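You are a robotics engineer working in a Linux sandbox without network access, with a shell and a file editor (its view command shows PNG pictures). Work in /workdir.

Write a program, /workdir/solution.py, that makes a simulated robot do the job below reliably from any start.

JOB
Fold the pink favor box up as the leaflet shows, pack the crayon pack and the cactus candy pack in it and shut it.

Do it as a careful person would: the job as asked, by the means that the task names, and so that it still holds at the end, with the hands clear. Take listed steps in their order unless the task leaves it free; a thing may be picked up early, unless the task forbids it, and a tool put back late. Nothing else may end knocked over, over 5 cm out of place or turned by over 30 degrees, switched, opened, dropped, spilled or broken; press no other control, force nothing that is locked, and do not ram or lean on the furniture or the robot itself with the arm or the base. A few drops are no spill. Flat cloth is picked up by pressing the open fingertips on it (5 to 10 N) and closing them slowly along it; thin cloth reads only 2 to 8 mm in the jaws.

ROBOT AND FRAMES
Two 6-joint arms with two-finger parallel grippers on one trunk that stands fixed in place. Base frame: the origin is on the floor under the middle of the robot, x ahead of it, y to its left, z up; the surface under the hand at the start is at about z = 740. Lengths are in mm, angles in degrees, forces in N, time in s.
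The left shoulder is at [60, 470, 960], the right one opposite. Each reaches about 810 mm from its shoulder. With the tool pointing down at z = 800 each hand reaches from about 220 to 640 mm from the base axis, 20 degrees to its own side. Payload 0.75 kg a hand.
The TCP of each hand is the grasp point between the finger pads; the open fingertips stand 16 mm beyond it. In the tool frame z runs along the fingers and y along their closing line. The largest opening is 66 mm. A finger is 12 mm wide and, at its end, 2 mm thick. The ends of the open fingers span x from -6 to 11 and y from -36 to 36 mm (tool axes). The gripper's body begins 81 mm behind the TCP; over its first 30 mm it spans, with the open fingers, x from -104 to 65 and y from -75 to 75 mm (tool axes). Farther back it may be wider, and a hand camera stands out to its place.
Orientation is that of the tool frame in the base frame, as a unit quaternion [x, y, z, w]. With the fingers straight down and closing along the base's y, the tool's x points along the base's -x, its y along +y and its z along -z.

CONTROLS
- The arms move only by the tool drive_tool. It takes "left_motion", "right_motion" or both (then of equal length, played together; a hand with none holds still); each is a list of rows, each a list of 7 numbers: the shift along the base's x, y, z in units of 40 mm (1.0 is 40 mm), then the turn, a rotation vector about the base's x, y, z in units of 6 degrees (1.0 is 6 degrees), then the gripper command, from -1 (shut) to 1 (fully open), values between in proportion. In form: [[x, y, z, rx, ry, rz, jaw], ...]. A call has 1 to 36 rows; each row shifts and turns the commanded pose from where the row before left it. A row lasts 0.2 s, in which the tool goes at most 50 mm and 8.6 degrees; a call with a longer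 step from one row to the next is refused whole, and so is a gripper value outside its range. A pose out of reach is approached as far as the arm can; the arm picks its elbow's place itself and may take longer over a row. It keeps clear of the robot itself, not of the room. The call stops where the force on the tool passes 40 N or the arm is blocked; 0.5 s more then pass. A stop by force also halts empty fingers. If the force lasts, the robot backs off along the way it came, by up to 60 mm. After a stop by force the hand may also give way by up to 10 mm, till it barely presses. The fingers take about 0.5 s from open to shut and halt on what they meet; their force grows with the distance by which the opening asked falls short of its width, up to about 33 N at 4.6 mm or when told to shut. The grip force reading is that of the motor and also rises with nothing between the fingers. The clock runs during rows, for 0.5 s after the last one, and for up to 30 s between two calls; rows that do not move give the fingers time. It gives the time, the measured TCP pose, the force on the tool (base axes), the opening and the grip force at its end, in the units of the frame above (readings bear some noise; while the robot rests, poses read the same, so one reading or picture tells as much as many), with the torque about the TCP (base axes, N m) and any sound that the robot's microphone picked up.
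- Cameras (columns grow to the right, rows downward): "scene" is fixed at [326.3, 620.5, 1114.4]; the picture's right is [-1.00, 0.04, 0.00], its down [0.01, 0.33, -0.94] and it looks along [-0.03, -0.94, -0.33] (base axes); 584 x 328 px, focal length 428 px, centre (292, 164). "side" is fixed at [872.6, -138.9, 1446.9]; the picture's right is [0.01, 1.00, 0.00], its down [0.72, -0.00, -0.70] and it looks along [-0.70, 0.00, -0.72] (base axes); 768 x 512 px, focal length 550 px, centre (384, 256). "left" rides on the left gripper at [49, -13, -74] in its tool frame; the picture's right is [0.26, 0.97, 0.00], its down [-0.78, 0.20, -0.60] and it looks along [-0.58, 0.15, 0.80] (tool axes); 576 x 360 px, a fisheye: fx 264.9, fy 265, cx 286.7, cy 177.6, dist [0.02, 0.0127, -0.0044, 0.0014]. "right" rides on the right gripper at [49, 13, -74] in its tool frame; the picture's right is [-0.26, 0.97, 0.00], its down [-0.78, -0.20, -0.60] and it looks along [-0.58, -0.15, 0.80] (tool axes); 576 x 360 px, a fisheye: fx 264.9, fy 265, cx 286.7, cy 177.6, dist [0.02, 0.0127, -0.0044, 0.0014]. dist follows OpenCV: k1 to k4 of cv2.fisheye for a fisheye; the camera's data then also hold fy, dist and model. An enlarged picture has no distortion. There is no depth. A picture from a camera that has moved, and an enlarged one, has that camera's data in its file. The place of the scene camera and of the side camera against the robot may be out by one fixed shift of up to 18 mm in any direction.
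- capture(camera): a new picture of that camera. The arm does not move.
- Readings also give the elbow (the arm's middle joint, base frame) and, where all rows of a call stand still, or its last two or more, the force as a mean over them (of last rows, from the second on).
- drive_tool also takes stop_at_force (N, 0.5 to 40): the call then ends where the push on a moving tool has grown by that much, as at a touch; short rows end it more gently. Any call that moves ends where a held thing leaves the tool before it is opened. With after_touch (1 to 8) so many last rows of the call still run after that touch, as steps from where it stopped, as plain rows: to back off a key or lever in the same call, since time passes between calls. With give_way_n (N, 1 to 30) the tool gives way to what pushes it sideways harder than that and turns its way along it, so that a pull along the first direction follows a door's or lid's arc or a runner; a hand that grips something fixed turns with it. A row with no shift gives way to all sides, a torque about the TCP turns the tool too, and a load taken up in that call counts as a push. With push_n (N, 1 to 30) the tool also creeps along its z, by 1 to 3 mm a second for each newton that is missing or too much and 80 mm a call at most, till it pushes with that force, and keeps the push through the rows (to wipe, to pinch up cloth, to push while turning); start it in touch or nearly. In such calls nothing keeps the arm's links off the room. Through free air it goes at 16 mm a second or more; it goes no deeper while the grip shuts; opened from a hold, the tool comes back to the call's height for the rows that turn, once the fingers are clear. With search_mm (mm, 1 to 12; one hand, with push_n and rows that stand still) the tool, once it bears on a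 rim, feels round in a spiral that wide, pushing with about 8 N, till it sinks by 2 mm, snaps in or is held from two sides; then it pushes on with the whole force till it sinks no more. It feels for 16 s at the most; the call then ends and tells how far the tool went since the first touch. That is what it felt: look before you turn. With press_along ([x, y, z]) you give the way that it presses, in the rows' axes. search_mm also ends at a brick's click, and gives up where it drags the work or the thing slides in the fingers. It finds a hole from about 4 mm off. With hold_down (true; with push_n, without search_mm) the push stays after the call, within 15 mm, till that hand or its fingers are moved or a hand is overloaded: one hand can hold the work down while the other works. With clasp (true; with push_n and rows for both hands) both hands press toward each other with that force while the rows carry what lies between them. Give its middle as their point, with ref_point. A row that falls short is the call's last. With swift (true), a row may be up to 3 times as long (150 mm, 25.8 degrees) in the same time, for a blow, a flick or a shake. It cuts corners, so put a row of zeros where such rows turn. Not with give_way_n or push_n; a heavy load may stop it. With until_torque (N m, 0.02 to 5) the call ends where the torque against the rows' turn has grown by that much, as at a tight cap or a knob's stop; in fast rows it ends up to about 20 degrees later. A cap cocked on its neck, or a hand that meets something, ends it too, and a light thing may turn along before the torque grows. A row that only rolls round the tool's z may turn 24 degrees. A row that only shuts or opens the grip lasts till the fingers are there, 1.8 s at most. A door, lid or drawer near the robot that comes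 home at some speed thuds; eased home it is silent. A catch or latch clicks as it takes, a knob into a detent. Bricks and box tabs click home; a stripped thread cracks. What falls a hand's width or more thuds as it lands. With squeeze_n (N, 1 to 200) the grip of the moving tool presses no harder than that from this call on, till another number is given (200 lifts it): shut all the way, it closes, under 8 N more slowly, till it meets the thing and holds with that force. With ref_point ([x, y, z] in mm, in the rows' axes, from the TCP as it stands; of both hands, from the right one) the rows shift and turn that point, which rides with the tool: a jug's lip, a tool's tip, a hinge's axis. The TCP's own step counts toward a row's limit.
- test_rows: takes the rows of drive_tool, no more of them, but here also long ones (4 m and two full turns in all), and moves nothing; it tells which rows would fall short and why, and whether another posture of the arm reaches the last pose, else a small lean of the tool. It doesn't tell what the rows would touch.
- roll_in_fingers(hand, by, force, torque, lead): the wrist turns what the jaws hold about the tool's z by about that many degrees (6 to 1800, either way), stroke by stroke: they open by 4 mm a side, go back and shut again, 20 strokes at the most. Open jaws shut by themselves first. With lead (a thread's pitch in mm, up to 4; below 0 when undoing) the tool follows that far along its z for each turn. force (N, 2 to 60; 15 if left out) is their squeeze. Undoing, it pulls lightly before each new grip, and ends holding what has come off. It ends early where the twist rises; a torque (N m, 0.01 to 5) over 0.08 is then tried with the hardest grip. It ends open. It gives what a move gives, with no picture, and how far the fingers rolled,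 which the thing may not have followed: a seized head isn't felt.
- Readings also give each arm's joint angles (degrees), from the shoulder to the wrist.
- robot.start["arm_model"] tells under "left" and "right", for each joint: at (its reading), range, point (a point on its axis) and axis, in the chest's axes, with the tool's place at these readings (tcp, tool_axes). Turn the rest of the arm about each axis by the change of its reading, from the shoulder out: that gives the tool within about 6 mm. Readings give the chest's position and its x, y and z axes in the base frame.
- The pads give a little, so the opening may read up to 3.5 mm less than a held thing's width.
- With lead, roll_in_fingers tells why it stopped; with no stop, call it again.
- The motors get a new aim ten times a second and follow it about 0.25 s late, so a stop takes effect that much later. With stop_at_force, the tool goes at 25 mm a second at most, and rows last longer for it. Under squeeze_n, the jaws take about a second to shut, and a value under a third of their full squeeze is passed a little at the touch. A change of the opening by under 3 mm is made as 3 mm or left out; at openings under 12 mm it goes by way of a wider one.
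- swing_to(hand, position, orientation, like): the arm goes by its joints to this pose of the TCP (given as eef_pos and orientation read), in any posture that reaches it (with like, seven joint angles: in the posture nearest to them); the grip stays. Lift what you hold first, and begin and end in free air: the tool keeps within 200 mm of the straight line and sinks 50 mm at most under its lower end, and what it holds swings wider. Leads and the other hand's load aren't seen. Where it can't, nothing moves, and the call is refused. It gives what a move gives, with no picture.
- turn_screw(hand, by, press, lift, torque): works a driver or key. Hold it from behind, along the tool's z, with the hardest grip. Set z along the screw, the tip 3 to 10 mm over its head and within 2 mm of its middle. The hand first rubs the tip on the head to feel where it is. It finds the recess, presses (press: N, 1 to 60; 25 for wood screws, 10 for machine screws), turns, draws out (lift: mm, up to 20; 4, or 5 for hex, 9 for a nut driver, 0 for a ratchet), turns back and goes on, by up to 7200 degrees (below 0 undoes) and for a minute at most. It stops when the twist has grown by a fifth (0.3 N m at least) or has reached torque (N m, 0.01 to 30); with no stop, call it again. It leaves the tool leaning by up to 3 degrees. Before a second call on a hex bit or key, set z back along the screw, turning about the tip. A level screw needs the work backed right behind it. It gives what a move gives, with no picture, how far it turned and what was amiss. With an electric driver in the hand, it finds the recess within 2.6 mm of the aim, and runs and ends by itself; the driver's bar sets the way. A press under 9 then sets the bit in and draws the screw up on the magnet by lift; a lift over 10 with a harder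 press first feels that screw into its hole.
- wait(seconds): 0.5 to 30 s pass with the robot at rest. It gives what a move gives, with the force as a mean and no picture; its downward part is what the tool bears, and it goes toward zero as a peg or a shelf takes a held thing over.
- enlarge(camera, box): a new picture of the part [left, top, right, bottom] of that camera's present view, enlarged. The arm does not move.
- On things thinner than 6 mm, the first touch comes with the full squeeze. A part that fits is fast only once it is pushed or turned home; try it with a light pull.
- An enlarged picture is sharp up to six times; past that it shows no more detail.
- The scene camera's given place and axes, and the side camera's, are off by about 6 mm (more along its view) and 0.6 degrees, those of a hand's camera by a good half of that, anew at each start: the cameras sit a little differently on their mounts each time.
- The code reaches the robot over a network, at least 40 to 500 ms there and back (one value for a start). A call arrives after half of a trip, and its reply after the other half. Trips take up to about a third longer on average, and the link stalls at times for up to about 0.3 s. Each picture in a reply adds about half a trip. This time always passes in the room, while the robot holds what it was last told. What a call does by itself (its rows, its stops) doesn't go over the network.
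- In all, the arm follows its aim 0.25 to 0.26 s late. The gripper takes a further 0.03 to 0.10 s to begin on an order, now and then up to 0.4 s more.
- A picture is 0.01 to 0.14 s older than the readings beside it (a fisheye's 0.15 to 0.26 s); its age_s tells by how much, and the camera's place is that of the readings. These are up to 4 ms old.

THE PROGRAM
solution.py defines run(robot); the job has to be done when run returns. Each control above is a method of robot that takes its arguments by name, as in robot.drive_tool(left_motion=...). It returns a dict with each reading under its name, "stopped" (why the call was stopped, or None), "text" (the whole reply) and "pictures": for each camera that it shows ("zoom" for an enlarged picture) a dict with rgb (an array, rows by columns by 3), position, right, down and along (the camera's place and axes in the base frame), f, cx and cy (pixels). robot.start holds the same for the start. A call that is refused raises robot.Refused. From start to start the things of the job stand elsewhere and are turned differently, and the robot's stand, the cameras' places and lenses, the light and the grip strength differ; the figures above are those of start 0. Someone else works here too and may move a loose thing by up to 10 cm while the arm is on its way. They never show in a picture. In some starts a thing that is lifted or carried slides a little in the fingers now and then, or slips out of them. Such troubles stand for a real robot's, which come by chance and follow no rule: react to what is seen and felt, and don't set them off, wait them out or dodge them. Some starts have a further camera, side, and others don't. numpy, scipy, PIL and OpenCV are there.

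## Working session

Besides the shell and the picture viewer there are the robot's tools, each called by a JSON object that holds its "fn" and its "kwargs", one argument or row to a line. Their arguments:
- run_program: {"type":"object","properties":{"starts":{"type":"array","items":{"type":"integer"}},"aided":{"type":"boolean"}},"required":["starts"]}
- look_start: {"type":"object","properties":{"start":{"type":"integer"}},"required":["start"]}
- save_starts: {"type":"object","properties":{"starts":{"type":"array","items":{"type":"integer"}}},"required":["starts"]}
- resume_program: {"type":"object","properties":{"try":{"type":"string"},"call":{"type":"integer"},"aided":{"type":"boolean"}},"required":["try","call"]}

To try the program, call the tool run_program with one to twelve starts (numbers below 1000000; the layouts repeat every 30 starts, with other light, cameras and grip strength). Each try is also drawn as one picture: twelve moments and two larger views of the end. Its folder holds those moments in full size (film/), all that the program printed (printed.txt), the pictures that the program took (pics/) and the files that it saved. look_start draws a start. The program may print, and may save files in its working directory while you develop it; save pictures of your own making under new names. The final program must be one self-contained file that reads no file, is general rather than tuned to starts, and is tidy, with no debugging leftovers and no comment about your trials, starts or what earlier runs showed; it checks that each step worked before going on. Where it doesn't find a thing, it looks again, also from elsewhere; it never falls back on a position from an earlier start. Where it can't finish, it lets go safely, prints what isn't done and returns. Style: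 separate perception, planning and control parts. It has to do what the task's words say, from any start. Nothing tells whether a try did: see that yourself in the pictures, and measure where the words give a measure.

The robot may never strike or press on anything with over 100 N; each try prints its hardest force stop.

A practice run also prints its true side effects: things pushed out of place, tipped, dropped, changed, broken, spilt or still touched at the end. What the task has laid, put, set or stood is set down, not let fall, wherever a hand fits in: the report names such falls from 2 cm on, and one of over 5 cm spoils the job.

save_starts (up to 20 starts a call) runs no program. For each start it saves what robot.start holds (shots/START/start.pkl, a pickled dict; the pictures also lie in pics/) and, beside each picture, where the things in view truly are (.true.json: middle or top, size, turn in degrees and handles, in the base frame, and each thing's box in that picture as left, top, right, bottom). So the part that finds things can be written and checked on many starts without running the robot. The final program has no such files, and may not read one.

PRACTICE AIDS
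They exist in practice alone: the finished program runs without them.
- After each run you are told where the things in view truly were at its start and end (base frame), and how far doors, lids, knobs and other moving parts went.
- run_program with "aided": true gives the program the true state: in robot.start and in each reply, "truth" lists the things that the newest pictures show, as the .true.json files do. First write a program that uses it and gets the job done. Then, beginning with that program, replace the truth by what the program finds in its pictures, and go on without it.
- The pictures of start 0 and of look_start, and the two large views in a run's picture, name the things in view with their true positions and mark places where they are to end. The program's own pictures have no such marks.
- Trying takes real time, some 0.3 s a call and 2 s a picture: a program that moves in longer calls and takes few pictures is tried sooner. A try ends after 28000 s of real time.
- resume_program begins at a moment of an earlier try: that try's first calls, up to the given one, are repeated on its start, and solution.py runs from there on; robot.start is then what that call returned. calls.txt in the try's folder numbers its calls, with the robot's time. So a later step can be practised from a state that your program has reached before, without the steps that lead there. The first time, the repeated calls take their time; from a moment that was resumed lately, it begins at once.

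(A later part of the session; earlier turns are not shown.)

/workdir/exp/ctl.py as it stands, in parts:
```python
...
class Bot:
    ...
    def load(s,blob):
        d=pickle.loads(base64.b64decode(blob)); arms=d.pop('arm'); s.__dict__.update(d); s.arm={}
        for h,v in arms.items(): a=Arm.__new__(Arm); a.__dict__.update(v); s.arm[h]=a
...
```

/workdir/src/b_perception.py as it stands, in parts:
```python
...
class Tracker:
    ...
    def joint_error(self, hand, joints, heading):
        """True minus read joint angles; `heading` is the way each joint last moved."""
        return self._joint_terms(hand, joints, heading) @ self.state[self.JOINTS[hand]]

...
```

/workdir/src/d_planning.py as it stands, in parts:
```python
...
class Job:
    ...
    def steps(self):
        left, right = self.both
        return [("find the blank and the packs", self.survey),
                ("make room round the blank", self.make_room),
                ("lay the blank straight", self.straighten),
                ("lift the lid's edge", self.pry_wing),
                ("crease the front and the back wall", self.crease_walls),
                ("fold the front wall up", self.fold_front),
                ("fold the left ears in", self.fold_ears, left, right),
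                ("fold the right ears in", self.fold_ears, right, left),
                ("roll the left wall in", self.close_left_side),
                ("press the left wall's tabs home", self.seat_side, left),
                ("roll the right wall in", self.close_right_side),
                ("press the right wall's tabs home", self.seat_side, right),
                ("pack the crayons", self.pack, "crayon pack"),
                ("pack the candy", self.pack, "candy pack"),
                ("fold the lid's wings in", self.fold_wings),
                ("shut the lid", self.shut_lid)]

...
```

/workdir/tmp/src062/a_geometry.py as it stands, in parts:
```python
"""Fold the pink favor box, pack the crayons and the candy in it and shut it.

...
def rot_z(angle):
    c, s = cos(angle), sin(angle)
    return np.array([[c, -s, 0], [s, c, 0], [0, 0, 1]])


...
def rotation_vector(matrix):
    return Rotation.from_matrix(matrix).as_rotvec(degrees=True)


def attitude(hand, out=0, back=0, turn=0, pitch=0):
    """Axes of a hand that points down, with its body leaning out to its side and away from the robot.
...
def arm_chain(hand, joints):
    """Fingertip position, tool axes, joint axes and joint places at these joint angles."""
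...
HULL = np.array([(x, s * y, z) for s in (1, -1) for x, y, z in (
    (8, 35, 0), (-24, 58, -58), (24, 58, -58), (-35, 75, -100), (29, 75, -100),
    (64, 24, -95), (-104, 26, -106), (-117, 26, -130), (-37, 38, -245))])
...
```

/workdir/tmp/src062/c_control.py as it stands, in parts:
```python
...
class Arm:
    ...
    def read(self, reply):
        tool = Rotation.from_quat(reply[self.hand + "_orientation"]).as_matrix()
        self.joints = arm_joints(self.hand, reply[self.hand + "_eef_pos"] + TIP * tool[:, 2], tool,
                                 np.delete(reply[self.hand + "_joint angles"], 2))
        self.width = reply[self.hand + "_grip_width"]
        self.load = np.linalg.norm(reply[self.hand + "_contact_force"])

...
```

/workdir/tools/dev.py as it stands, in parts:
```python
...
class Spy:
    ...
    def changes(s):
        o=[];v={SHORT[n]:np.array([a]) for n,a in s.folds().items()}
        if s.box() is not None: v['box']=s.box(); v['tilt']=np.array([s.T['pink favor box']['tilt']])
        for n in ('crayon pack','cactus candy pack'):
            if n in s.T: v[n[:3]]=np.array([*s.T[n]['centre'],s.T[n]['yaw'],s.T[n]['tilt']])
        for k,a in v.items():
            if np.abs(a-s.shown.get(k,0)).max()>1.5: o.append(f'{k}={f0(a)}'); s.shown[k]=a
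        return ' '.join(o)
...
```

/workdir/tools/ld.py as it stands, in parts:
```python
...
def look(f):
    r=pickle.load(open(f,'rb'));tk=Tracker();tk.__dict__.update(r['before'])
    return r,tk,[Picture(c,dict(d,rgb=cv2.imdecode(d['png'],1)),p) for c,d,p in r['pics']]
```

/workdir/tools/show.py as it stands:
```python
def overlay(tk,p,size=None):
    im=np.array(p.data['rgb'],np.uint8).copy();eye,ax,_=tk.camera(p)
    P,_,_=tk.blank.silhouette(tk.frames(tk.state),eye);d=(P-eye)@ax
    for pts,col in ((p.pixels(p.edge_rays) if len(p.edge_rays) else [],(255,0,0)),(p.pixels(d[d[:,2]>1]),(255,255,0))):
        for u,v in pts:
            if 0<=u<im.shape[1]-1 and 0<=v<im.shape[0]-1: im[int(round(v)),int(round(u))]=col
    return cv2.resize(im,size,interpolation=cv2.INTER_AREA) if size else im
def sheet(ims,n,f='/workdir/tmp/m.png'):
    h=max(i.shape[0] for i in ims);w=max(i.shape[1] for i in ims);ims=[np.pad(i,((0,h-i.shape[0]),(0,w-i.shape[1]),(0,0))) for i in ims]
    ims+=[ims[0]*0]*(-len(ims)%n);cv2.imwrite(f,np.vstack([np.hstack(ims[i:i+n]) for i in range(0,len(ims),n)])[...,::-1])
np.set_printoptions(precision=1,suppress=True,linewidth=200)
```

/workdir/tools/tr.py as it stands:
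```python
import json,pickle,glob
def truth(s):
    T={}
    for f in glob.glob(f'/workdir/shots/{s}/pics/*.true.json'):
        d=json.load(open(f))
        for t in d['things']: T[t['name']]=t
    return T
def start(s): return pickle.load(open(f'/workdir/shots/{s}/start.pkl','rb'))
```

```bash
cd /workdir && cat tools/ld.py tools/dry_extra.py tools/ed.py; sed -n 1,40p tools/geo.py; cat > tmp/q1.py <<'E'
exec(open('tools/ld.py').read())
import glob
for st in (15,16):
    f=sorted(glob.glob(f'runs/063_start{st}/ck*.pkl'))[-1]
    d=pickle.load(open(f,'rb'));a=d['arms']['right']
    tip,tool=arm_chain('right',a['joints'])[:2]
    H=tip+HULL@tool.T
    print(f,tip.round(),rotation_vector(tool@attitude('right',8,0,-90,-12).T).round(1));print(H[H[:,0]<230].round())
E
python3 tmp/q1.py
```

```text
import os,glob,pickle,sys,time
os.environ['OMP_NUM_THREADS']='1'
exec(compile(''.join(open(f).read() for f in sorted(glob.glob('/workdir/src/*.py'))),'sol','exec'));exec(open('/workdir/tools/show.py').read())
def look(f):
    r=pickle.load(open(f,'rb'));tk=Tracker();tk.__dict__.update(r['before'])
    return r,tk,[Picture(c,dict(d,rgb=cv2.imdecode(d['png'],1)),p) for c,d,p in r['pics']]
area_in_box=lambda *a:4000
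Driver.heard=property(lambda s:'click click',lambda s,v:0)
_fw=Job.fold_wings
class Wd(float):
    def __lt__(s,o): return True
    def __gt__(s,o): return o<10
_pl=Driver._play
def _p2(s,*a):
    _pl(s,*a)
    for x in s.arms.values(): x.width=Wd(x.width)
_p2.__code__=_p2.__code__.replace(co_name='_play'); Driver._play=_p2
_st=Job.steps
def again(s,l): s.tracker.expect({'lid':l,'left wing':103,'right wing':103,'tuck':60}); print('again',l); s.shut_lid()
Job.steps=lambda s:_st(s)+[('',again,s,25),('',again,s,50)]
import glob,re
def rep(a,b,n=1):
    hits=[f for f in glob.glob('/workdir/src/*.py') if a in open(f).read()]
    assert len(hits)==1 and (n==0 or open(hits[0]).read().count(a)==n),('match problem',len(hits),a[:70])
    s=open(hits[0]).read();open(hits[0],'w').write(s.replace(a,b))
def meth(text,f='d_planning',after=None):
    """replace (or add after `after`) a method/function by name"""
    p=f'/workdir/src/{f}.py';s=open(p).read();text=text.strip('\n')+'\n';ind,name=re.search(r'^( *)def (\w+)',text,re.M).groups()
    m=re.search(rf'^{ind}def {after or name}\(.*\n(?:\n*{ind} .*\n)*',s,re.M);assert m,name
    open(p,'w').write(s[:m.end()]+'\n'*(1 if ind else 2)+text+s[m.end():] if after else s[:m.start()]+text+s[m.end():])
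def drop(name,f='d_planning',ind='    '):
    p=f'/workdir/src/{f}.py';s=open(p).read();m=re.search(rf'^{ind}def {name}\(.*\n(?:\n*{ind} .*\n)*\n',s,re.M);open(p,'w').write(s[:m.start()]+s[m.end():])
import cv2
from scipy.spatial import cKDTree
exec(open('/workdir/exp/kin.py').read()); exec(open('/workdir/exp/box.py').read())
np.set_printoptions(precision=0,suppress=True,linewidth=200)
def loft(secs,d=5):
    P=[]
    for a,b in zip(secs,secs[1:]):
        for t in np.linspace(0,1,int(abs(a[0]-b[0])/d)+2):
            z,x0,x1,y0,y1=np.array(a)*(1-t)+np.array(b)*t
            xs=np.linspace(x0,x1,int(abs(x1-x0)/d)+2);ys=np.linspace(y0,y1,int(abs(y1-y0)/d)+2)
            P+=[(x,y,z) for i,x in enumerate(xs) for j,y in enumerate(ys) if t in(0,1) or i in(0,len(xs)-1) or j in(0,len(ys)-1)]
    return np.array(P)
FING=loft([(0,-2,8,0,2),(-58,-24,24,8,25),(-68,-27,27,10,26),(-73,-19,19,10,26),(-87,-19,19,8,26)],4)
BODY={'rail':loft([(-87,-22,19,-75,75),(-105,-22,19,-75,75),(-110,-35,29,-75,75),(-115,-35,29,-75,75)],6),
 'd405':loft([(-106,-104,-100,-26,26),(-130,-117,-62,-26,26),(-150,-78,-40,-26,26)],6),
 'wrist':loft([(-100,-40,-20,-15,15),(-116,-40,18,-36,36),(-165,-40,12,-38,38),(-245,-37,15,-38,38)],8)}
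EYE=loft([(-88,50,56,-11,11),(-100,30,64,-11,11),(-110,48,54,-11,11)])
def hand(s,p,R,w):
    f=np.vstack([(FING+[0,w/2,0])*[1,k,1] for k in(1,-1)])
    return {n:q@R.T+p for n,q in dict(BODY,eye=EYE+[0,-13*s,0],fing=f[f[:,2]<-14],tip=f[f[:,2]>=-14]).items()}
def pdist(n,fr,P):
    q=(P-fr[0])@fr[1];O=np.array(PANELS[n][3],float);A=O;B=np.roll(O,-1,0);d=B-A
    r=q[:,None,:2]-A;t=np.clip((r*d).sum(2)/((d*d).sum(1)+1e-9),0,1);e=np.linalg.norm(r-t[...,None]*d,axis=2).min(1)
    ins=(((A[:,1]>q[:,1:2])!=(B[:,1]>q[:,1:2]))&(r[...,0]<d[:,0]*r[...,1]/(d[:,1]+1e-12))).sum(1)%2==1
    return np.hypot(np.where(ins,0,e),q[:,2]).min()-1.4
def check(ang,L=None,R=None,x0=345,lim=14,show=True,y0=0):
    F=frames(ang);H={};out=[];js=''
    for h,k in(('left',L),('right',R)):
        if k is None: continue
        s=SIDE[h];p=np.array(k[0],float);H[h]=hand(s,p,k[1],k[2])
        t=p+[x0,y0,740]-16*k[1][:,2];q=ik(h,t,k[1],np.array([58,30,90,0,60,0]));rr=np.linalg.norm(t-HAND*k[1][:,2]-[60,470*s,960])
        js+=f' {h[0]}:reach{rr:.0f} q{q[3:]}'; out.append((596-rr,h[0]+'.reach'))
        for n,P in H[h].items():
            if n=='tip': continue
            if n!='fing': out.append((P[:,2].min(),f'{h[0]}.{n}/table'))
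            out.append((np.maximum(P[:,0]+x0-150,P[:,2]-93).min(),f'{h[0]}.{n}/plate'))
            for m in F:
                if F[m][0][2]>2 or abs(F[m][1][2,2])<.999: out.append((pdist(m,F[m],P)+(8 if n=='fing' else 0),f'{h[0]}.{n}/{m}'))
    if len(H)==2:
        for n,P in H['left'].items():
runs/063_start15/ck246.pkl [257. -75. 771.] [ 0.2 -2.6  6.2]
[[ 222.  -71.  763.]
 [ 191. -114.  809.]
 [ 184.  -67.  815.]
 [ 167. -134.  843.]
 [ 158.  -71.  852.]
 [ 203.  -31.  865.]
 [ 222. -197.  852.]
 [ 218. -214.  873.]
 [ 169. -156.  991.]]
runs/063_start16/ck218.pkl [269. -84. 764.] [-0.2 -1.5  2.2]
[[ 201. -119.  803.]
 [ 197.  -71.  809.]
 [ 176. -136.  838.]
 [ 171.  -73.  846.]
 [ 219.  -36.  858.]
 [ 227. -203.  846.]
 [ 222. -220.  868.]
 [ 179. -158.  986.]]
```

```bash
cd /workdir && cat > tmp/q2.py <<'E'
exec(open('tools/ld.py').read());exec(open('tools/tr.py').read())
S=pickle.load(open('tmp/stand.pkl','rb'))
for st in range(20):
    s=S[st];T=truth(st)
    foot=np.sort(np.r_[s[np.abs(s[:,1])<90,0],[700]*11])[10]
    print(st,round(foot),{k:(np.round(v.get('centre',v.get('top'))).tolist(),round(v['yaw'])) for k,v in T.items() if 'box ' not in k and 'yaw' in v})
E
python3 tmp/q2.py | sed 's/pink favor box/box/; s/crayon pack/cra/; s/cactus candy pack/can/; s/\.0//g' | cut -c1-220
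```

```text
0 584 {'box': ([247, -71, 741], -92), 'cra': ([419, 97, 749], 40), 'can': ([391, -376, 750], -105)}
1 691 {'box': ([344, 13, 741], -87), 'cra': ([562, 202, 749], 3), 'can': ([380, -244, 750], 105)}
2 662 {'box': ([374, -34, 741], -56), 'cra': ([342, 319, 749], 99), 'can': ([313, -283, 750], 107)}
3 570 {'box': ([248, -17, 741], -118), 'cra': ([398, 281, 749], -63), 'can': ([372, -267, 750], -132)}
4 672 {'box': ([334, -37, 741], -116), 'cra': ([536, 320, 749], -110), 'can': ([477, -335, 750], 61)}
5 617 {'box': ([315, -23, 741], -70), 'cra': ([329, 336, 749], 74), 'can': ([297, -321, 750], 70)}
6 591 {'box': ([281, -145, 741], -76), 'cra': ([309, 192, 749], 128), 'can': ([394, -356, 750], -167)}
7 584 {'box': ([261, -60, 741], -64), 'cra': ([303, 301, 749], 75), 'can': ([294, -336, 750], 73)}
8 675 {'box': ([369, 68, 741], -102), 'cra': ([511, 283, 749], 101), 'can': ([537, -167, 750], 69)}
9 691 {'box': ([350, -109, 741], -88), 'cra': ([504, 360, 749], 153), 'can': ([386, -477, 750], 114)}
10 628 {'box': ([332, -176, 741], -100), 'cra': ([406, 276, 749], -173), 'can': ([527, -366, 750], 71)}
11 628 {'box': ([290, -46, 741], -67), 'cra': ([391, 306, 749], -129), 'can': ([458, -387, 750], 70)}
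12 585 {'box': ([289, -124, 741], -95), 'cra': ([339, 176, 749], 153), 'can': ([393, -337, 750], -49)}
13 676 {'box': ([367, -9, 741], -90), 'cra': ([596, 360, 749], -68), 'can': ([293, -302, 750], -113)}
14 624 {'box': ([350, -52, 741], -129), 'cra': ([540, 237, 749], 146), 'can': ([335, -287, 750], 41)}
15 675 {'box': ([387, 31, 741], -64), 'cra': ([362, 348, 749], 52), 'can': ([468, -226, 750], 151)}
16 647 {'box': ([329, 38, 741], -71), 'cra': ([374, 352, 749], 144), 'can': ([377, -245, 750], 93)}
17 620 {'box': ([339, -15, 741], -123), 'cra': ([413, 227, 749], 138), 'can': ([372, -355, 750], -174)}
18 648 {'box': ([353, -13, 741], -82), 'cra': ([387, 340, 749], -47), 'can': ([365, -290, 750], -142)}
19 659 {'box': ([346, -62, 741], -110), 'cra': ([344, 274, 749], 87), 'can': ([588, -273, 750], 172)}
```

```bash
cd /workdir && cat src/b_perception.py
```

```text
# =============================================================================
# Perception
# =============================================================================

GOOD_FIT = 0.6  # share of the seen outline that the model has to explain


def grow(mask, size):
    return cv2.dilate(mask.astype(np.uint8), np.ones((size, size), np.uint8)) > 0


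def shrink(mask, size):
    return cv2.erode(mask.astype(np.uint8), np.ones((size, size), np.uint8)) > 0


class Picture:
    """One picture, its colour classes and the box's outline against the table."""

    def __init__(self, camera, data, posture=None):
        self.camera, self.data, self.posture = camera, data, posture
        self.position = np.array(data["position"], float)
        u, _, v = np.linalg.svd(np.array([data["right"], data["down"], data["along"]]).T)
        self.axes = u @ v
        self.focal = np.array([data["f"], data.get("fy", data["f"])], float)
        self.centre = np.array([data["cx"], data["cy"]]) - 0.5
        self.rgb = cv2.GaussianBlur(np.asarray(data["rgb"], np.float32), (0, 0), 0.8) + 4
        red, green, blue = self.rgb.transpose(2, 0, 1)
        warm, cool = np.log(red / green), np.log(blue / green)
        self.table = shrink((warm < -0.22) & (cool > -0.2) & (green - red > 16), 2)
        self.card = shrink(((warm > 0.1) & (cool > -0.08) & (red - green > 18) & (red > 75))
                           | ((red > 250) & (warm > 0.04) & (cool > 0)), 2)
        self.paper = shrink((np.abs(warm) < 0.1) & (np.abs(cool) < 0.15) & (green > 110), 3)
        self.packs = {"crayon pack": (warm > -0.05) & (warm < 0.4) & (cool < -0.4) & (green - blue > 45),
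                      "candy pack": (warm < -0.3) & (cool < -0.22) & (green - blue > 16)}
        self.edge_rays, self.edge_normals = self._outline(red - green)
        self.spacing = max(red.shape) // 70
        grid = np.zeros(red.shape, bool)
        grid[::self.spacing, ::self.spacing] = True
        rows, columns = np.nonzero(grid & (self.table | self.card))
        self.grid_rays, self.grid_card = self.rays(np.c_[columns, rows]), self.card[rows, columns]

    def _lens(self, angle):
        return 1 + sum(k * angle ** (2 * i + 2) for i, k in enumerate(self.data["dist"]))

    def rays(self, pixels):
        """Unit rays in the camera's axes."""
        plane = (pixels - self.centre) / self.focal
        if self.data.get("model") != "fisheye":
            return unit(np.c_[plane, np.ones(len(plane))])
        angle = radius = np.linalg.norm(plane, axis=1)
        for _ in range(5):
            angle = radius / self._lens(angle)
        return np.c_[unit(plane) * np.sin(angle)[:, None], np.cos(angle)]

    def pixels(self, rays):
        if self.data.get("model") != "fisheye":
            return self.centre + self.focal * rays[:, :2] / rays[:, 2:]
        angle = np.arccos(unit(rays)[:, 2:])
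        return self.centre + self.focal * unit(rays[:, :2]) * angle * self._lens(angle)

    def _outline(self, redness):
        """Rays of the border between card and table, with normals that point to the table."""
        slope = np.dstack([cv2.Sobel(redness, -1, 1, 0), cv2.Sobel(redness, -1, 0, 1)]) / 8
        steep = np.linalg.norm(slope, axis=2)
        rows, columns = np.nonzero(grow(self.card, 9) & grow(self.table, 9) & (steep > 4))
        points, out = np.c_[columns, rows], -unit(slope[rows, columns])

        def beside(image, step):
            return map_coordinates(image.astype(np.float32), (points + step * out).T[::-1], order=1)

        before, here, after = beside(steep, -1), steep[rows, columns], beside(steep, 1)
        keep = (here >= before) & (here > after) & (beside(self.table, 3.5) > 0.5) & (beside(self.card, -4) > 0.5)
        points = (points + out * ((before - after) / (2 * (before + after - 2 * here) - 1e-9))[:, None])[keep]
        rays = self.rays(points)
        return rays, unit(self.rays(points + out[keep]) - rays)

    def fingertip_shift(self, corners):
        """Pixels by which a dark fingertip lies off its expected corners (four at the tip, four behind)."""
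        pixels = self.pixels(corners)
        hull = cv2.convexHull(pixels.astype(np.float32), returnPoints=False)[:, 0]
        shifts = np.mgrid[-28:28.1:0.5, -28:28.1:0.5].reshape(2, -1).T
        bright, score = self.rgb.max(axis=2), []
        for i, j in zip(hull, np.roll(hull, -1)):
            if min(i, j) < 4:
                edge = pixels[j] - pixels[i]
                out = unit(np.array([edge[1], -edge[0]]))
                out *= np.sign(out @ (pixels[i] - pixels.mean(axis=0)))
                for point in np.linspace(pixels[i], pixels[j], int(np.linalg.norm(edge) / 4) + 2)[1:-1]:
                    inside, outside = (map_coordinates(bright, (point + shifts + step * out).T[::-1], order=1)
                                       for step in (-1.5, 1.5))
                    score.append(np.sqrt(np.maximum(outside - inside, 0)))
        score = np.mean(score, axis=0)
        return shifts[score.argmax()] if score.max() > 5 else None


class Blank:
    """The panels as stencils for ray tests and as points along their edges."""

    MARGIN, CELLS = 120, 480

    def __init__(self):
        self.stencils, self.points, self.outward, self.hinges = {}, {}, {}, {}
        for name, (parent, _, _, outline) in PANELS.items():
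            corners = np.array(outline, float)
            self.stencils[name] = cv2.fillPoly(np.zeros((self.CELLS, self.CELLS), np.uint8),
                                               [np.int32((corners + self.MARGIN) * 2)], 1) > 0
            winding = np.sign(cv2.contourArea(corners.astype(np.float32), True))
            points, outward = [], []
            for a, b in zip(corners, np.roll(corners, -1, axis=0)):
                n = int(np.linalg.norm(b - a) / 3) + 1
                points += [a + (b - a) * (i + 0.5) / n for i in range(n)]
                outward += [winding * unit(np.array([b[1] - a[1], a[0] - b[0]]))] * n
            self.points[name], self.outward[name] = np.array(points), np.array(outward)
            self.hinges[name] = self.hinges.get(parent, False) | (np.array(HINGES) == name)

    def hits(self, frames, eye, rays):
        """Which rays meet a panel."""
        hit = np.zeros(len(rays), bool)
        for name, (origin, axes) in frames.items():
            start, along = (eye - origin) @ axes, rays @ axes
            depth = -start[2] / (along[:, 2] + 1e-9)
            place = start[:2] + along[:, :2] * depth[:, None]
            cell = np.clip((place + self.MARGIN) * 2, 0, self.CELLS - 1).astype(int)
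            hit |= (depth > 0) & self.stencils[name][cell[:, 1], cell[:, 0]]
        return hit

    def silhouette(self, frames, eye):
        """Points of the outline as seen from `eye`, their outward normals and the hinges that move them."""
        points, normals, hinges = [], [], []
        for name, (origin, axes) in frames.items():
            point, out = origin + self.points[name] @ axes[:, :2].T, self.outward[name] @ axes[:, :2].T
            normal = unit(np.cross(point - eye, np.cross(axes[:, 2], out)))
            for way in (normal, -normal):
                keep = (way * out).sum(axis=1) > -0.05
                points.append((point + HALF_CARD * np.sign(way @ axes[:, 2:]) * axes[:, 2])[keep])
                normals.append(way[keep])
                hinges.append(np.tile(self.hinges[name], (keep.sum(), 1)))
        points, normals, hinges = map(np.concatenate, (points, normals, hinges))
        free = ~(self.hits(frames, eye, points + normals - eye) | self.hits(frames, eye, points + 4 * normals - eye))
        return points[free], normals[free], hinges[free]


class Tracker:
    """A Kalman filter over the box's pose and folds and the errors of the arms and cameras."""

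    POSE, FOLDS, SCENE = slice(0, 6), slice(6, 22), slice(82, 88)
    JOINTS = {"left": slice(22, 46), "right": slice(52, 76)}  # offset, sag, slack and drift of each joint
    MOUNT = {"left": slice(46, 52), "right": slice(76, 82)}
    DRIFT = np.array([0.1, 0.1, 0.1, 0.2, 0.2, 0.2])
    RESTING = np.array([0.3, 0.15, 0.15])  # spread of the floor's height and tilts on the table

    def __init__(self):
        self.blank = Blank()
        arm = [1, 1.5, 2, 3, 3, 3] + [0, 0.15, 0.4, 1, 1, 0] + [0.25] * 6 + [*self.DRIFT] + [3] * 3 + [0.4] * 3
        self.state = np.r_[330.0, np.zeros(87)]
        self.covariance = np.diag(np.r_[20, 20, self.RESTING, 5, [0.1] * 16, arm, arm, [7] * 3, [0.6] * 3] ** 2)
        self.seen_at = {}

    # ---- what is known

    def box(self, state=None):
        """Origin and axes of the box, with its small height and tilt."""
        x, y, z, roll, pitch, yaw = (self.state if state is None else state)[self.POSE]
        return np.array([x, y, TABLE + z]), rotation([roll, pitch, 0]) @ rot_z(yaw)

    def place(self):
        """x, y and yaw of the box."""
        return self.state[[0, 1, 5]]

    def frames(self, state):
        return panel_frames(dict(zip(HINGES, state[self.FOLDS])), *self.box(state))

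    def fold(self, name):
        return self.state[self.FOLDS][HINGES.index(name)]

    def folds(self):
        return dict(zip(HINGES, self.state[self.FOLDS]))

    def spread(self, name):
        return np.sqrt(np.diag(self.covariance)[self.FOLDS][HINGES.index(name)])

    @staticmethod
    def _joint_terms(hand, joints, heading):
        return np.hstack([np.eye(6), np.diag(gravity_torque(hand, joints)), np.diag(heading), np.eye(6)])

    def joint_error(self, hand, joints, heading):
        """True minus read joint angles; `heading` is the way each joint last moved."""
        return self._joint_terms(hand, joints, heading) @ self.state[self.JOINTS[hand]]

    def camera(self, picture, state=None):
        """True place and axes of a picture's camera, and its twist per unit of each state."""
        state = self.state if state is None else state
        twists, degree = np.zeros((len(state), 6)), np.radians(1)
        if picture.posture is None:
            error = state[self.SCENE]
            eye, axes = picture.position + error[:3], rotation(error[3:]) @ picture.axes
            own, frame = self.SCENE, np.eye(3)
        else:
            hand, (joints, heading) = picture.camera, picture.posture
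            terms, own = self._joint_terms(hand, joints, heading), self.MOUNT[hand]
            read_tip, read_tool = arm_chain(hand, joints)[:2]
            tip, frame, joint_axes, places = arm_chain(hand, joints + terms @ state[self.JOINTS[hand]])
            eye = tip + frame @ ((picture.position - read_tip) @ read_tool + state[own][:3])
            axes = frame @ rotation(state[own][3:]) @ read_tool.T @ picture.axes
            twists[self.JOINTS[hand]] = degree * terms.T @ np.c_[joint_axes, np.cross(places, joint_axes)]
        twists[own] = np.block([[np.zeros((3, 3)), frame.T], [degree * frame.T, degree * np.cross(eye, frame.T)]])
        return eye, axes, twists

    def on_plane(self, picture, pixels, height):
        """Where the rays of these pixels meet the level `height` above the table."""
        eye, axes, _ = self.camera(picture)
        rays = picture.rays(pixels) @ axes.T
        return (eye + rays * ((TABLE + height - eye[2]) / np.minimum(rays[:, 2:], -0.02)))[:, :2]

    # ---- what is expected

    def _reset(self, index, value, spread):
        self.covariance[index], self.covariance[:, index] = 0, 0
        self.state[index], self.covariance[index, index] = value, np.square(spread)

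    def expect(self, folds, spread=12.0):
        for name, angle in folds.items():
            self._reset(self.FOLDS.start + HINGES.index(name), angle, spread)

    def expect_place(self, x, y, yaw):
        self._reset([0, 1, 5], [x, y, yaw], [12, 12, 5])

    def _age(self, pictures, slide):
        self.covariance[[0, 1, 5], [0, 1, 5]] += np.square([slide, slide, slide / 3])
        if slide:
            self._reset([2, 3, 4], 0, self.RESTING * min(slide, 4))
            self.covariance[self.FOLDS, self.FOLDS] += np.diag(np.where(self.state[self.FOLDS] > 4, 1.0, 0.01))
        for picture in pictures:
            if picture.posture is not None:
                hand, joints = picture.camera, picture.posture[0]
                kept = np.exp(-np.abs(joints - self.seen_at.get(hand, joints)).max() / 30 - 0.1)
                drift = np.arange(self.JOINTS[hand].stop - 6, self.JOINTS[hand].stop)
                self.state[drift] *= kept
                self.covariance[drift] *= kept
                self.covariance[:, drift] *= kept
                self.covariance[drift, drift] += (1 - kept ** 2) * self.DRIFT ** 2
                self.seen_at[hand] = joints

    # ---- what is seen

    def sight_fingers(self, picture):
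        """Correct a hand camera's mount by where its open fingertips appear."""
        hand = picture.camera
        tip, tool = arm_chain(hand, picture.posture[0])[:2]
        found = 0
        for s in (1, -1):
            corners = np.array([(x, s * (OPEN / 2 + y), z) for z, xs, ys in
                                ((0, (-2, 8), (0, 2)), (-16, (-8.1, 12.4), (2.2, 8.4))) for x in xs for y in ys])
            corners = (tip + corners @ tool.T - picture.position) @ picture.axes
            shift = picture.fingertip_shift(corners)
            if shift is not None:
                point, axes = corners[:4].mean(axis=0, keepdims=True), tool.T @ picture.axes
                moves = np.r_[axes, np.radians(np.cross(axes, point))]
                design = np.zeros((2, len(self.state)))
                design[:, self.MOUNT[hand]] = (picture.pixels(point - moves) - picture.pixels(point)).T
                cross = self.covariance @ design.T
                gain = cross @ np.linalg.inv(design @ cross + 0.8 ** 2 * np.eye(2))
                self.state += gain @ (shift - design @ self.state)
                self.covariance -= gain @ cross.T
                found += 1
        return found == 2

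    def find_blank(self, pictures):
        """Search the whole table for the flat blank."""
        views, best = self._views(pictures), []
        for x in range(220, 480, 60):
            for y in range(-240, 241, 60):
                for yaw in range(-60, 61, 30):
                    trial = self.state.copy()
                    trial[[0, 1, 5]] = x, y, yaw
                    best.append((self._mismatch(views, trial), x, y, yaw))
        self._reset([0, 1, 5], min(best)[1:], [40, 40, 15])

    def _views(self, pictures):
        views = []
        for picture in pictures:
            eye, axes, _ = self.camera(picture)
            distance = np.clip(np.linalg.norm(eye - self.box()[0]), 150, 900)
            views.append((eye, picture.grid_rays @ axes.T, picture.grid_card,
                          (picture.spacing * distance / picture.focal[0]) ** 2))
        return views

    def _mismatch(self, views, state):
        """Area in which card is seen where the model has none, or table where it has."""
        frames = self.frames(state)
        return sum(area * np.count_nonzero(self.blank.hits(frames, eye, rays) != card)
                   for eye, rays, card, area in views)

    def _search(self, pictures):
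        """Coarse search by area over the box's place and its uncertain folds."""
        views, spread = self._views(pictures), np.sqrt(np.diag(self.covariance))
        steps = {0: 8, 1: 8, 5: 3}
        steps.update({i: 10 for i in range(self.FOLDS.start, self.FOLDS.stop) if spread[i] > 7})

        def cost(state):
            surprise = np.log1p(((state - self.state) / (spread + 3))[:self.FOLDS.stop] ** 2).sum()
            return self._mismatch(views, state) + 150 * surprise

        state, lowest = self.state.copy(), cost(self.state)
        for _ in range(6):
            before = lowest
            for index, step in steps.items():
                values = state[index] + step * np.array([-8, -4, -2, -1, 1, 2, 4, 8])
                if index >= self.FOLDS.start:
                    values = np.arange(-90 if "front ear" in HINGES[index - self.FOLDS.start] else 0, 171, step)
                for value in values:
                    trial = state.copy()
                    trial[index] = value
                    price = cost(trial)
                    if price < lowest:
                        state, lowest = trial, price
            if lowest > before - 300:
                break
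        return state

    def _match(self, picture, state):
        """Distances (mm) of the seen outline from the model's, their derivatives, and each one's length."""
        eye, axes, twists = self.camera(picture, state)
        frames = self.frames(state)
        points, normals, hinges = self.blank.silhouette(frames, eye)
        rays = picture.edge_rays @ axes.T
        ranges = np.linalg.norm(points - eye, axis=1)
        weight = 25 / np.median(ranges)
        near = cKDTree(np.c_[unit(points - eye), weight * normals]).query(
            np.c_[rays, weight * picture.edge_normals @ axes.T])[1]
        points, normals, hinges, ranges = points[near], normals[near], hinges[near], ranges[near]
        origin, degree = self.box(state)[0], np.radians(1)
        twists = -twists
        twists[:3, 3:] = np.eye(3)
        twists[3:6] = degree * np.c_[np.eye(3), np.cross(origin, np.eye(3))]
        twists[self.FOLDS] = [-degree * np.r_[frames[n][1][:, 1], np.cross(frames[n][0], frames[n][1][:, 1])]
                              for n in HINGES]
        design = np.c_[np.cross(points, normals), normals] @ twists.T
        design[:, self.FOLDS] *= hinges
        gaps = eye + rays * ranges[:, None] - points
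        errors = (gaps * normals).sum(axis=1)
        apart = np.maximum(np.abs(errors), np.linalg.norm(gaps, axis=1) - 2)
        aligned = (normals * (picture.edge_normals @ axes.T)).sum(axis=1) > 0.7
        return errors, apart, design, ranges / picture.focal[0] * aligned

    def update(self, pictures, slide=5.0):
        """Fit the model to pictures taken after the box may have slid by about `slide`.

        Returns the length of outline that fits and its share of the outline seen near the box.
        """
        pictures = [p for p in pictures if len(p.edge_rays) > 20]
        self._age(pictures, slide)
        if not pictures:
            return 0.0, 0.0
        state = self._search(pictures) if slide else self.state.copy()
        self.covariance += np.diag((state - self.state) ** 2)
        prior = np.linalg.inv(self.covariance + 1e-9 * np.eye(len(state)))
        for widest in (20, 12, 8, 5, 3, 2, 1, 0, 0):
            information, pull, fitting, seen = prior.copy(), prior @ (self.state - state), 0.0, 1e-6
            for picture in pictures:
                errors, apart, design, lengths = self._match(picture, state)
                noise = 0.5 + 0.3 * lengths
                scale = 2 * noise + np.minimum(widest, np.sqrt(((design @ self.covariance) * design).sum(axis=1)))
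                weights = lengths / 20 / noise ** 2 / (1 + (apart / scale) ** 2) ** 2 / (1 + widest)
                information += design.T @ (design * weights[:, None])
                pull += design.T @ (errors * weights)
                fitting += lengths[apart < 3 * noise].sum()
                seen += lengths[apart < 70].sum()
            state = state + np.linalg.solve(information, pull)
        if fitting / seen >= GOOD_FIT:
            self.state, self.covariance = state, np.linalg.inv(information)
        return fitting, fitting / seen


def find_pack(tracker, picture, name):
    """Middle, heading and misfit (mm) of a pack that lies on the table, or None."""
    _, length, width, height = PACKS[name]
    mask = grow(shrink(shrink(grow(picture.packs[name], 5), 5), 3), 3)
    found = []
    for contour in cv2.findContours(mask.astype(np.uint8), cv2.RETR_EXTERNAL, cv2.CHAIN_APPROX_NONE)[0]:
        foot, top = (cv2.convexHull(tracker.on_plane(picture, contour[:, 0], z).astype(np.float32))
                     for z in (0, height))
        if len(foot) < 4 or not 1000 < cv2.contourArea(foot) < 20000:
            continue
        area, common = cv2.intersectConvexConvex(foot, top)
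        if area > 1000:
            middle, (a, b), angle = cv2.minAreaRect(common)
            misfit = abs(max(a, b) - length) + abs(min(a, b) - width)
            if 150 < middle[0] < 800 and abs(middle[1]) < 650 and misfit < 45:
                found.append((np.array(middle), angle + (90 if b > a else 0), misfit))
    return min(found, key=lambda pack: pack[2], default=None)


def area_in_box(tracker, picture, name):
    """How much of a pack's colour (square mm) is seen between the box's walls."""
    origin, axes = tracker.box()
    eye, view, _ = tracker.camera(picture)
    grid = np.mgrid[-52:53:2, -78:79:2, 0:1].reshape(3, -1).T + PACKS[name][3] * UP
    pixels = picture.pixels((origin + grid @ axes.T - eye) @ view)
    return 4 * np.count_nonzero(map_coordinates(picture.packs[name].astype(np.uint8), pixels.T[::-1], order=0))


def find_stand(tracker, picture):
    """Points on the table along the edges of the leaflet's stand."""
    count, labels, stats, _ = cv2.connectedComponentsWithStats(grow(picture.paper, 5).astype(np.uint8))
    large = np.isin(labels, [i for i in range(1, count) if stats[i, cv2.CC_STAT_AREA] > 1500])
    rows, columns = np.nonzero(large & picture.paper & grow(picture.table, 11))
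    points = tracker.on_plane(picture, np.c_[columns, rows], 0)
    eye = tracker.camera(picture)[0]
    keep = (points[:, 0] > 450) & (points[:, 0] < 900) & (np.abs(points[:, 1]) < 450)
    for shift in ((0, 0), (12, 0), (-12, 0), (0, 12), (0, -12)):
        keep &= ~tracker.blank.hits(tracker.frames(tracker.state), eye,
                                    np.c_[points + shift, np.full(len(points), TABLE)] - eye)
    return points[keep]
```

```bash
cd /workdir && for d in runs/062_start{2,5,7,11} runs/063_start{1,6,8,13,17,18,19,33}; do echo -n "$(basename $d) "; awk '/^== /{s=$2; n[s]++} (s==8&&n[s]==1)' $d/log.txt | grep -E "B=" | grep -v LOOK | head -5 | sed 's/^#[0-9]* [a-z_]*//; s/ l [-0-9,]* e[-0-9,]*//; s/l[oti]=[0-9]* //g' | tr '\n' ';' | cut -c1-330; echo; done; python3 - <<'E'
import pickle,glob
for st in (18,17):
    print(sorted(int(f[-7:-4]) for f in glob.glob(f'/workdir/runs/063_start{st}/look*.pkl'))[18:36])
E
ls runs/063_start18/pics | sed -n 70,100p | tr '\n' ' '
```

```text
062_start2 +7 r 30,86,43 e6,1,3 | B=88;+9 r 57,60,57 e1,1,-2 w5.0 | B=77 rw=20 box=383,3,-7 tilt=11;+11 r 57,61,34 e1,2,-3 w5.0 | B=88 tilt=0;

062_start5 +7 r 31,86,43 e7,1,3 | B=87;+10 r 53,60,35 e-1,2,-2 w5.6 | B=84 L=0 rbe=172 box=367,0,-2;+12 | B=86 box=372,2,-2;+9 r 55,60,57 e1,1,-2 w5.3 | B=76 tilt=11;+11 r 54,60,35 e-1,2,-2 w5.3 | B=86 box=369,1,-2 tilt=0;

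062_start7 +7 r 30,86,44 e7,1,4 | B=88 L=0;+10 r 56,60,35 e3,2,-2 w6.8 | B=81 rbe=172 box=381,-1,-5;+9 r 56,60,59 e1,1,-1 w6.4 | B=72 tilt=12;+11 r 53,63,28 e-2,4,-9 w6.8 | B=84 box=379,0,-6 tilt=0;

062_start11 +7 r 30,86,45 e6,1,5 | B=88;+10 r 53,61,37 e0,3,-1 w5.0 | B=86 L=-1 rbe=172 rw=16 box=378,3,-3;+9 r 55,60,59 e0,1,0 w5.0 | B=76 tilt=11;+11 r 54,62,36 e0,3,-1 F-4,4,20 w5.0 | B=87 box=379,4,-3 tilt=0;

063_start1 +9 r 29,86,45 e5,1,5 | B=89;+12 r 54,60,37 e0,2,-1 w5.5 | B=86 L=0 rbe=172;+9 r 57,60,59 e1,0,0 w5.5 | B=75 rw=17 tilt=12;+11 r 57,61,37 e1,2,-1 w5.5 | B=87 box=368,-7,-4 tilt=0;

063_start6 +9 r 30,86,45 e6,1,5 | B=89;+9 r 55,60,59 e0,1,-1 w5.2 | B=77 tilt=11;+11 r 55,61,36 e0,2,-1 w5.2 | B=88 box=382,7,-6 tilt=0;

063_start8 +9 r 31,86,43 e8,1,3 | B=86;+9 r 57,60,57 e1,1,-1 w5.1 | B=75 box=386,-2,-5 tilt=12;+11 r 55,62,33 e-1,3,-3 F-5,5,20 w5.1 | B=86 box=384,-4,-6 tilt=0;

063_start13 +9 r 31,86,45 e7,1,5 | B=87;+9 r 54,62,60 e-1,1,0 w4.9 | B=75 tilt=12;+11 r 54,65,36 e-1,3,-1 F-4,4,19 w4.9 | B=86 rw=15 box=375,-6,-5 tilt=0;

063_start17 +9 r 32,86,44 e8,1,4 | B=85;+12 r 53,62,35 e-1,4,-3 w4.9 | B=88 L=0 rbe=172;+9 r 56,61,56 e1,2,-3 w4.9 | B=78 box=380,3,-6 tilt=11;+11 r 59,64,35 e3,5,-3 F-4,9,22 w4.9 | B=89 tilt=0;

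063_start18 +9 r 31,86,44 e7,1,4 | B=87;+12 r 55,61,35 e1,3,-2 w6.7 | B=82 rbe=172 box=372,1,-3;+9 r 58,60,58 e1,1,-1 w6.4 | B=72 box=374,3,-3 tilt=12;+11 r 57,62,30 e0,3,-7 w7.1 | B=82 box=371,1,-3 tilt=0;+18 r -11,191,114 e-1,1,-1 | B=42 box=358,30,-17;

063_start19 +9 r 29,87,44 e5,2,4 | B=90;+12 r 54,61,35 e0,3,-2 w4.9 | B=86 L=-4 rbe=172;+9 r 55,63,58 e-1,2,-1 w4.9 | B=75 tilt=11;+11 r 55,64,35 e0,3,-2 w4.9 | B=86 tilt=0;+18 r 3,190,116 e0,-1,1 | B=83 L=-1 rw=25 box=386,8,-1;

063_start33 +9 r 30,86,46 e6,1,6 | B=88;+12 r 55,62,36 e2,4,-2 w5.3 | B=85 L=-1 rbe=172 rw=21 box=368,0,-1;+9 r 57,62,57 e1,1,-2 w5.1 | B=75 rw=19 tilt=11;+11 r 57,64,35 e0,3,-2 F-6,5,19 w5.1 | B=86 box=366,0,-1 tilt=0;

[142, 147, 158, 164, 168, 177, 181, 194, 198, 208, 213, 217, 222, 227, 235, 239, 244, 255]
[148, 158, 165, 170, 181, 187, 191, 199, 203, 216, 227, 233, 237, 244, 255, 265, 271, 281]
079_left.png 080_right.json 080_right.png 082_zoom.json 082_zoom.png 086_left.json 086_left.png 087_right.json 087_right.png 088_zoom.json 088_zoom.png 106_left.json 106_left.png 107_right.json 107_right.png 108_zoom.json 108_zoom.png 111_left.json 111_left.png 112_right.json 112_right.png 113_zoom.json 113_zoom.png 121_left.json 121_left.png 122_right.json 122_right.png 123_zoom.json 123_zoom.png 127_left.json 127_left.png 
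```

```bash
cd /workdir && cat > tmp/q3.py <<'E'
exec(open('tools/ld.py').read())
ims=[]
for f in ('runs/063_start18/look177.pkl','runs/063_start17/look199.pkl'):
    r,tk,P=look(f)
    ims.append(np.hstack([cv2.resize(np.asarray(p.data['rgb']),(576,360)) for p in P[1:]]))
    p=P[1];tip,tool=arm_chain('right',p.posture[0]+tk.joint_error('right',*p.posture))[:2]
    print(r['where'],(rot_z(-r['truth'][0][2])@tool).round(3)[:,1])
cv2.imwrite('tmp/q3.png',np.vstack(ims)[...,::-1])
E
python3 tmp/q3.py
```

```text
close_left_+15 [-1. -0.  0.]
close_left_+15 [-1. -0. -0.]
```

View /workdir/tmp/q3.png

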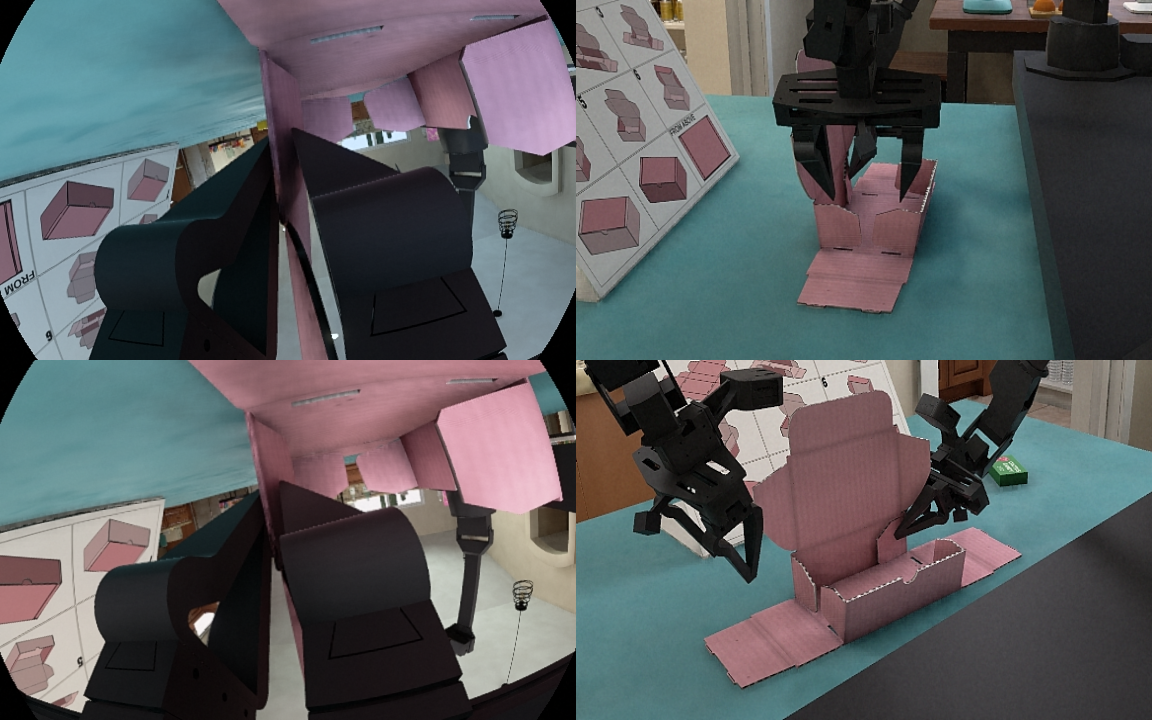

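```bash
cd /workdir && for d in runs/061_* runs/062_* runs/063_*; do echo -n "$(basename $d | sed s/start//) "; awk '/^== /{s=$2; n[s]++} (s==8&&n[s]==1)' $d/log.txt | grep LOOK | grep -o " B=[0-9]*~[0-9]*([0-9]*)" | head -1 | tr '\n' ' '; awk '/^== /{s=$2; n[s]++} (s<8)' $d/log.txt | grep -v LOOK > tmp/x; grep -o " rw=[0-9]*" tmp/x | tail -1 | tr '\n' ' ';  grep -o " F=[0-9]*" tmp/x | tail -1| tr '\n' ';'; done
```

```text
061_0  B=86~1(87)  rw=22  F=80;061_1  rw=19  F=78;061_2  rw=20  F=146;061_3  B=86~0(87)  rw=21  F=83;061_4  B=82~1(82)  rw=26  F=81;061_5  B=86~1(86)  rw=23  F=84;061_6 061_7 062_11  B=87~1(86)  rw=18  F=83;062_12  B=87~1(87)  rw=14  F=83;062_14  B=86~1(86)  rw=18  F=82;062_2  B=88~1(88)  rw=25  F=84;062_4  B=86~1(86)  rw=20  F=81;062_5  B=87~1(86)  rw=14  F=82;062_6  B=87~0(87)  rw=18  F=84;062_7  B=81~0(82)  rw=18  F=84;062_8  B=47~0(47)  rw=14  F=84;062_9  B=86~1(86)  rw=20  F=82;063_1  B=87~1(86)  rw=19  F=82;063_13  B=86~0(86)  rw=18  F=84;063_15  rw=28  F=80;063_16  rw=22  F=74;063_17  B=89~1(88)  rw=17  F=82;063_18  B=82~1(82)  rw=20  F=81;063_19  B=86~1(86)  rw=25  F=82;063_33  B=85~1(85)  rw=24  F=82;063_6  B=87~0(88)  rw=18  F=82;063_8  B=86~1(86)  rw=16  F=84;
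```

```bash
cd /workdir && cat > tools/fin.py <<'E'
# final true folds of runs: fin.py 062 063
import sys,glob,pickle,numpy as np
for r in sys.argv[1:]:
    for d in sorted(glob.glob(f'/workdir/runs/{r}_*')):
        L=sorted(glob.glob(d+'/look*.pkl'))
        if not L: continue
        x=pickle.load(open(L[-1],'rb'));b,f=x['truth']
        if b is None: continue
        print(d.split('/')[-1],np.round(b).astype(int),' '.join(f"{''.join(w[0] for w in n.split())}={a:.0f}" for n,a in f.items() if abs(a-90)>2.5))
E
python3 tools/fin.py 062 063; for d in runs/063_start{19,1,6} runs/062_start7; do grep -E "seat_side\+2" $d/log.txt | cut -c1-130; done
```

```text
062_start11 [396   2  12] li=87 lw=103 rw=103
062_start12 [395   6  13] lw=103 rt=94 ri=86 rw=103
062_start14 [384   2   9] lw=103 rt=93 ri=86 rw=103
062_start2 [392  -7   5] lt=93 li=86 lw=103 ri=87 rw=103
062_start4 [394   5   9] li=87 lw=103 rt=94 ri=86 rw=103
062_start5 [382   6  12] lw=103 rt=94 ri=86 rw=103
062_start6 [368  -3  11] l=2 t=0 lfe=-78 li=87 lw=20 rt=94 ri=86 rw=103
062_start7 [386  -6  11] lt=83 li=96 lw=103 rt=93 ri=86 rw=103
062_start8 [289  -6 -42] f=78 b=44 l=-1 t=0 lo=0 lt=0 li=-0 lw=0 rbe=103 ro=0 rt=0 ri=0 rw=12
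062_start9 [384  -9  12] li=87 lw=103 rt=94 ri=86 rw=103
063_start1 [371  -9  12] lw=103 ri=87 rw=103
063_start13 [382  -9  14] li=87 lw=103 ri=87 rw=103
063_start15 [364   2  -1] f=79 b=34 l=-0 t=0 lo=0 lt=0 li=-0 lw=0 rfe=-5 rbe=0 ro=0 rt=0 ri=-0 rw=27
063_start16 [370   1  -1] f=73 b=34 l=0 t=0 lo=0 lt=0 li=-0 lw=0 rfe=-1 rbe=0 ro=0 rt=0 ri=-0 rw=22
063_start17 [382  -8   3] lw=103 rt=93 ri=86 rw=103
063_start18 [480 -64 -64] f=84 b=36 l=-1 t=0 lbe=71 lo=23 lt=36 li=60 lw=0 rbe=103 ro=-0 rt=0 ri=-0 rw=19
063_start19 [399   6   8] lt=82 li=97 lw=103 rt=94 ri=86 rw=103
063_start33 [380   6  16] lt=87 lw=103 rt=94 ri=86 rw=103
063_start6 [398   6   7] lw=103 rt=93 ri=86 rw=103
063_start8 [398  10   6] lw=103 rt=93 ri=86 rw=103
#210 seat_side+2 l -13,79,58 e-3,0,0 F1,1,22 | F=88 lt=83 li=96
#251 seat_side+2 r -14,75,57 e-4,-4,-2 F9,-13,21 | rt=95 ri=86
#210 seat_side+2 l -12,80,57 e-2,0,-1 F6,-5,20 | lt=94 li=87
#250 seat_side+2 r -11,79,56 e-1,0,-2 | rt=93 ri=87
#213 seat_side+2 l -9,78,58 e1,-1,-1 F4,-4,26 | lt=93 li=87
#251 seat_side+2 r -11,80,58 e-1,1,-1 F3,-4,23 | rt=95 ri=86
#215 seat_side+2 l -12,79,58 e-2,0,0 F4,-4,21 | F=87 lt=84 li=95
#255 seat_side+2 r -10,80,57 e0,1,-2 F9,-11,22 | rt=95 ri=86
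```

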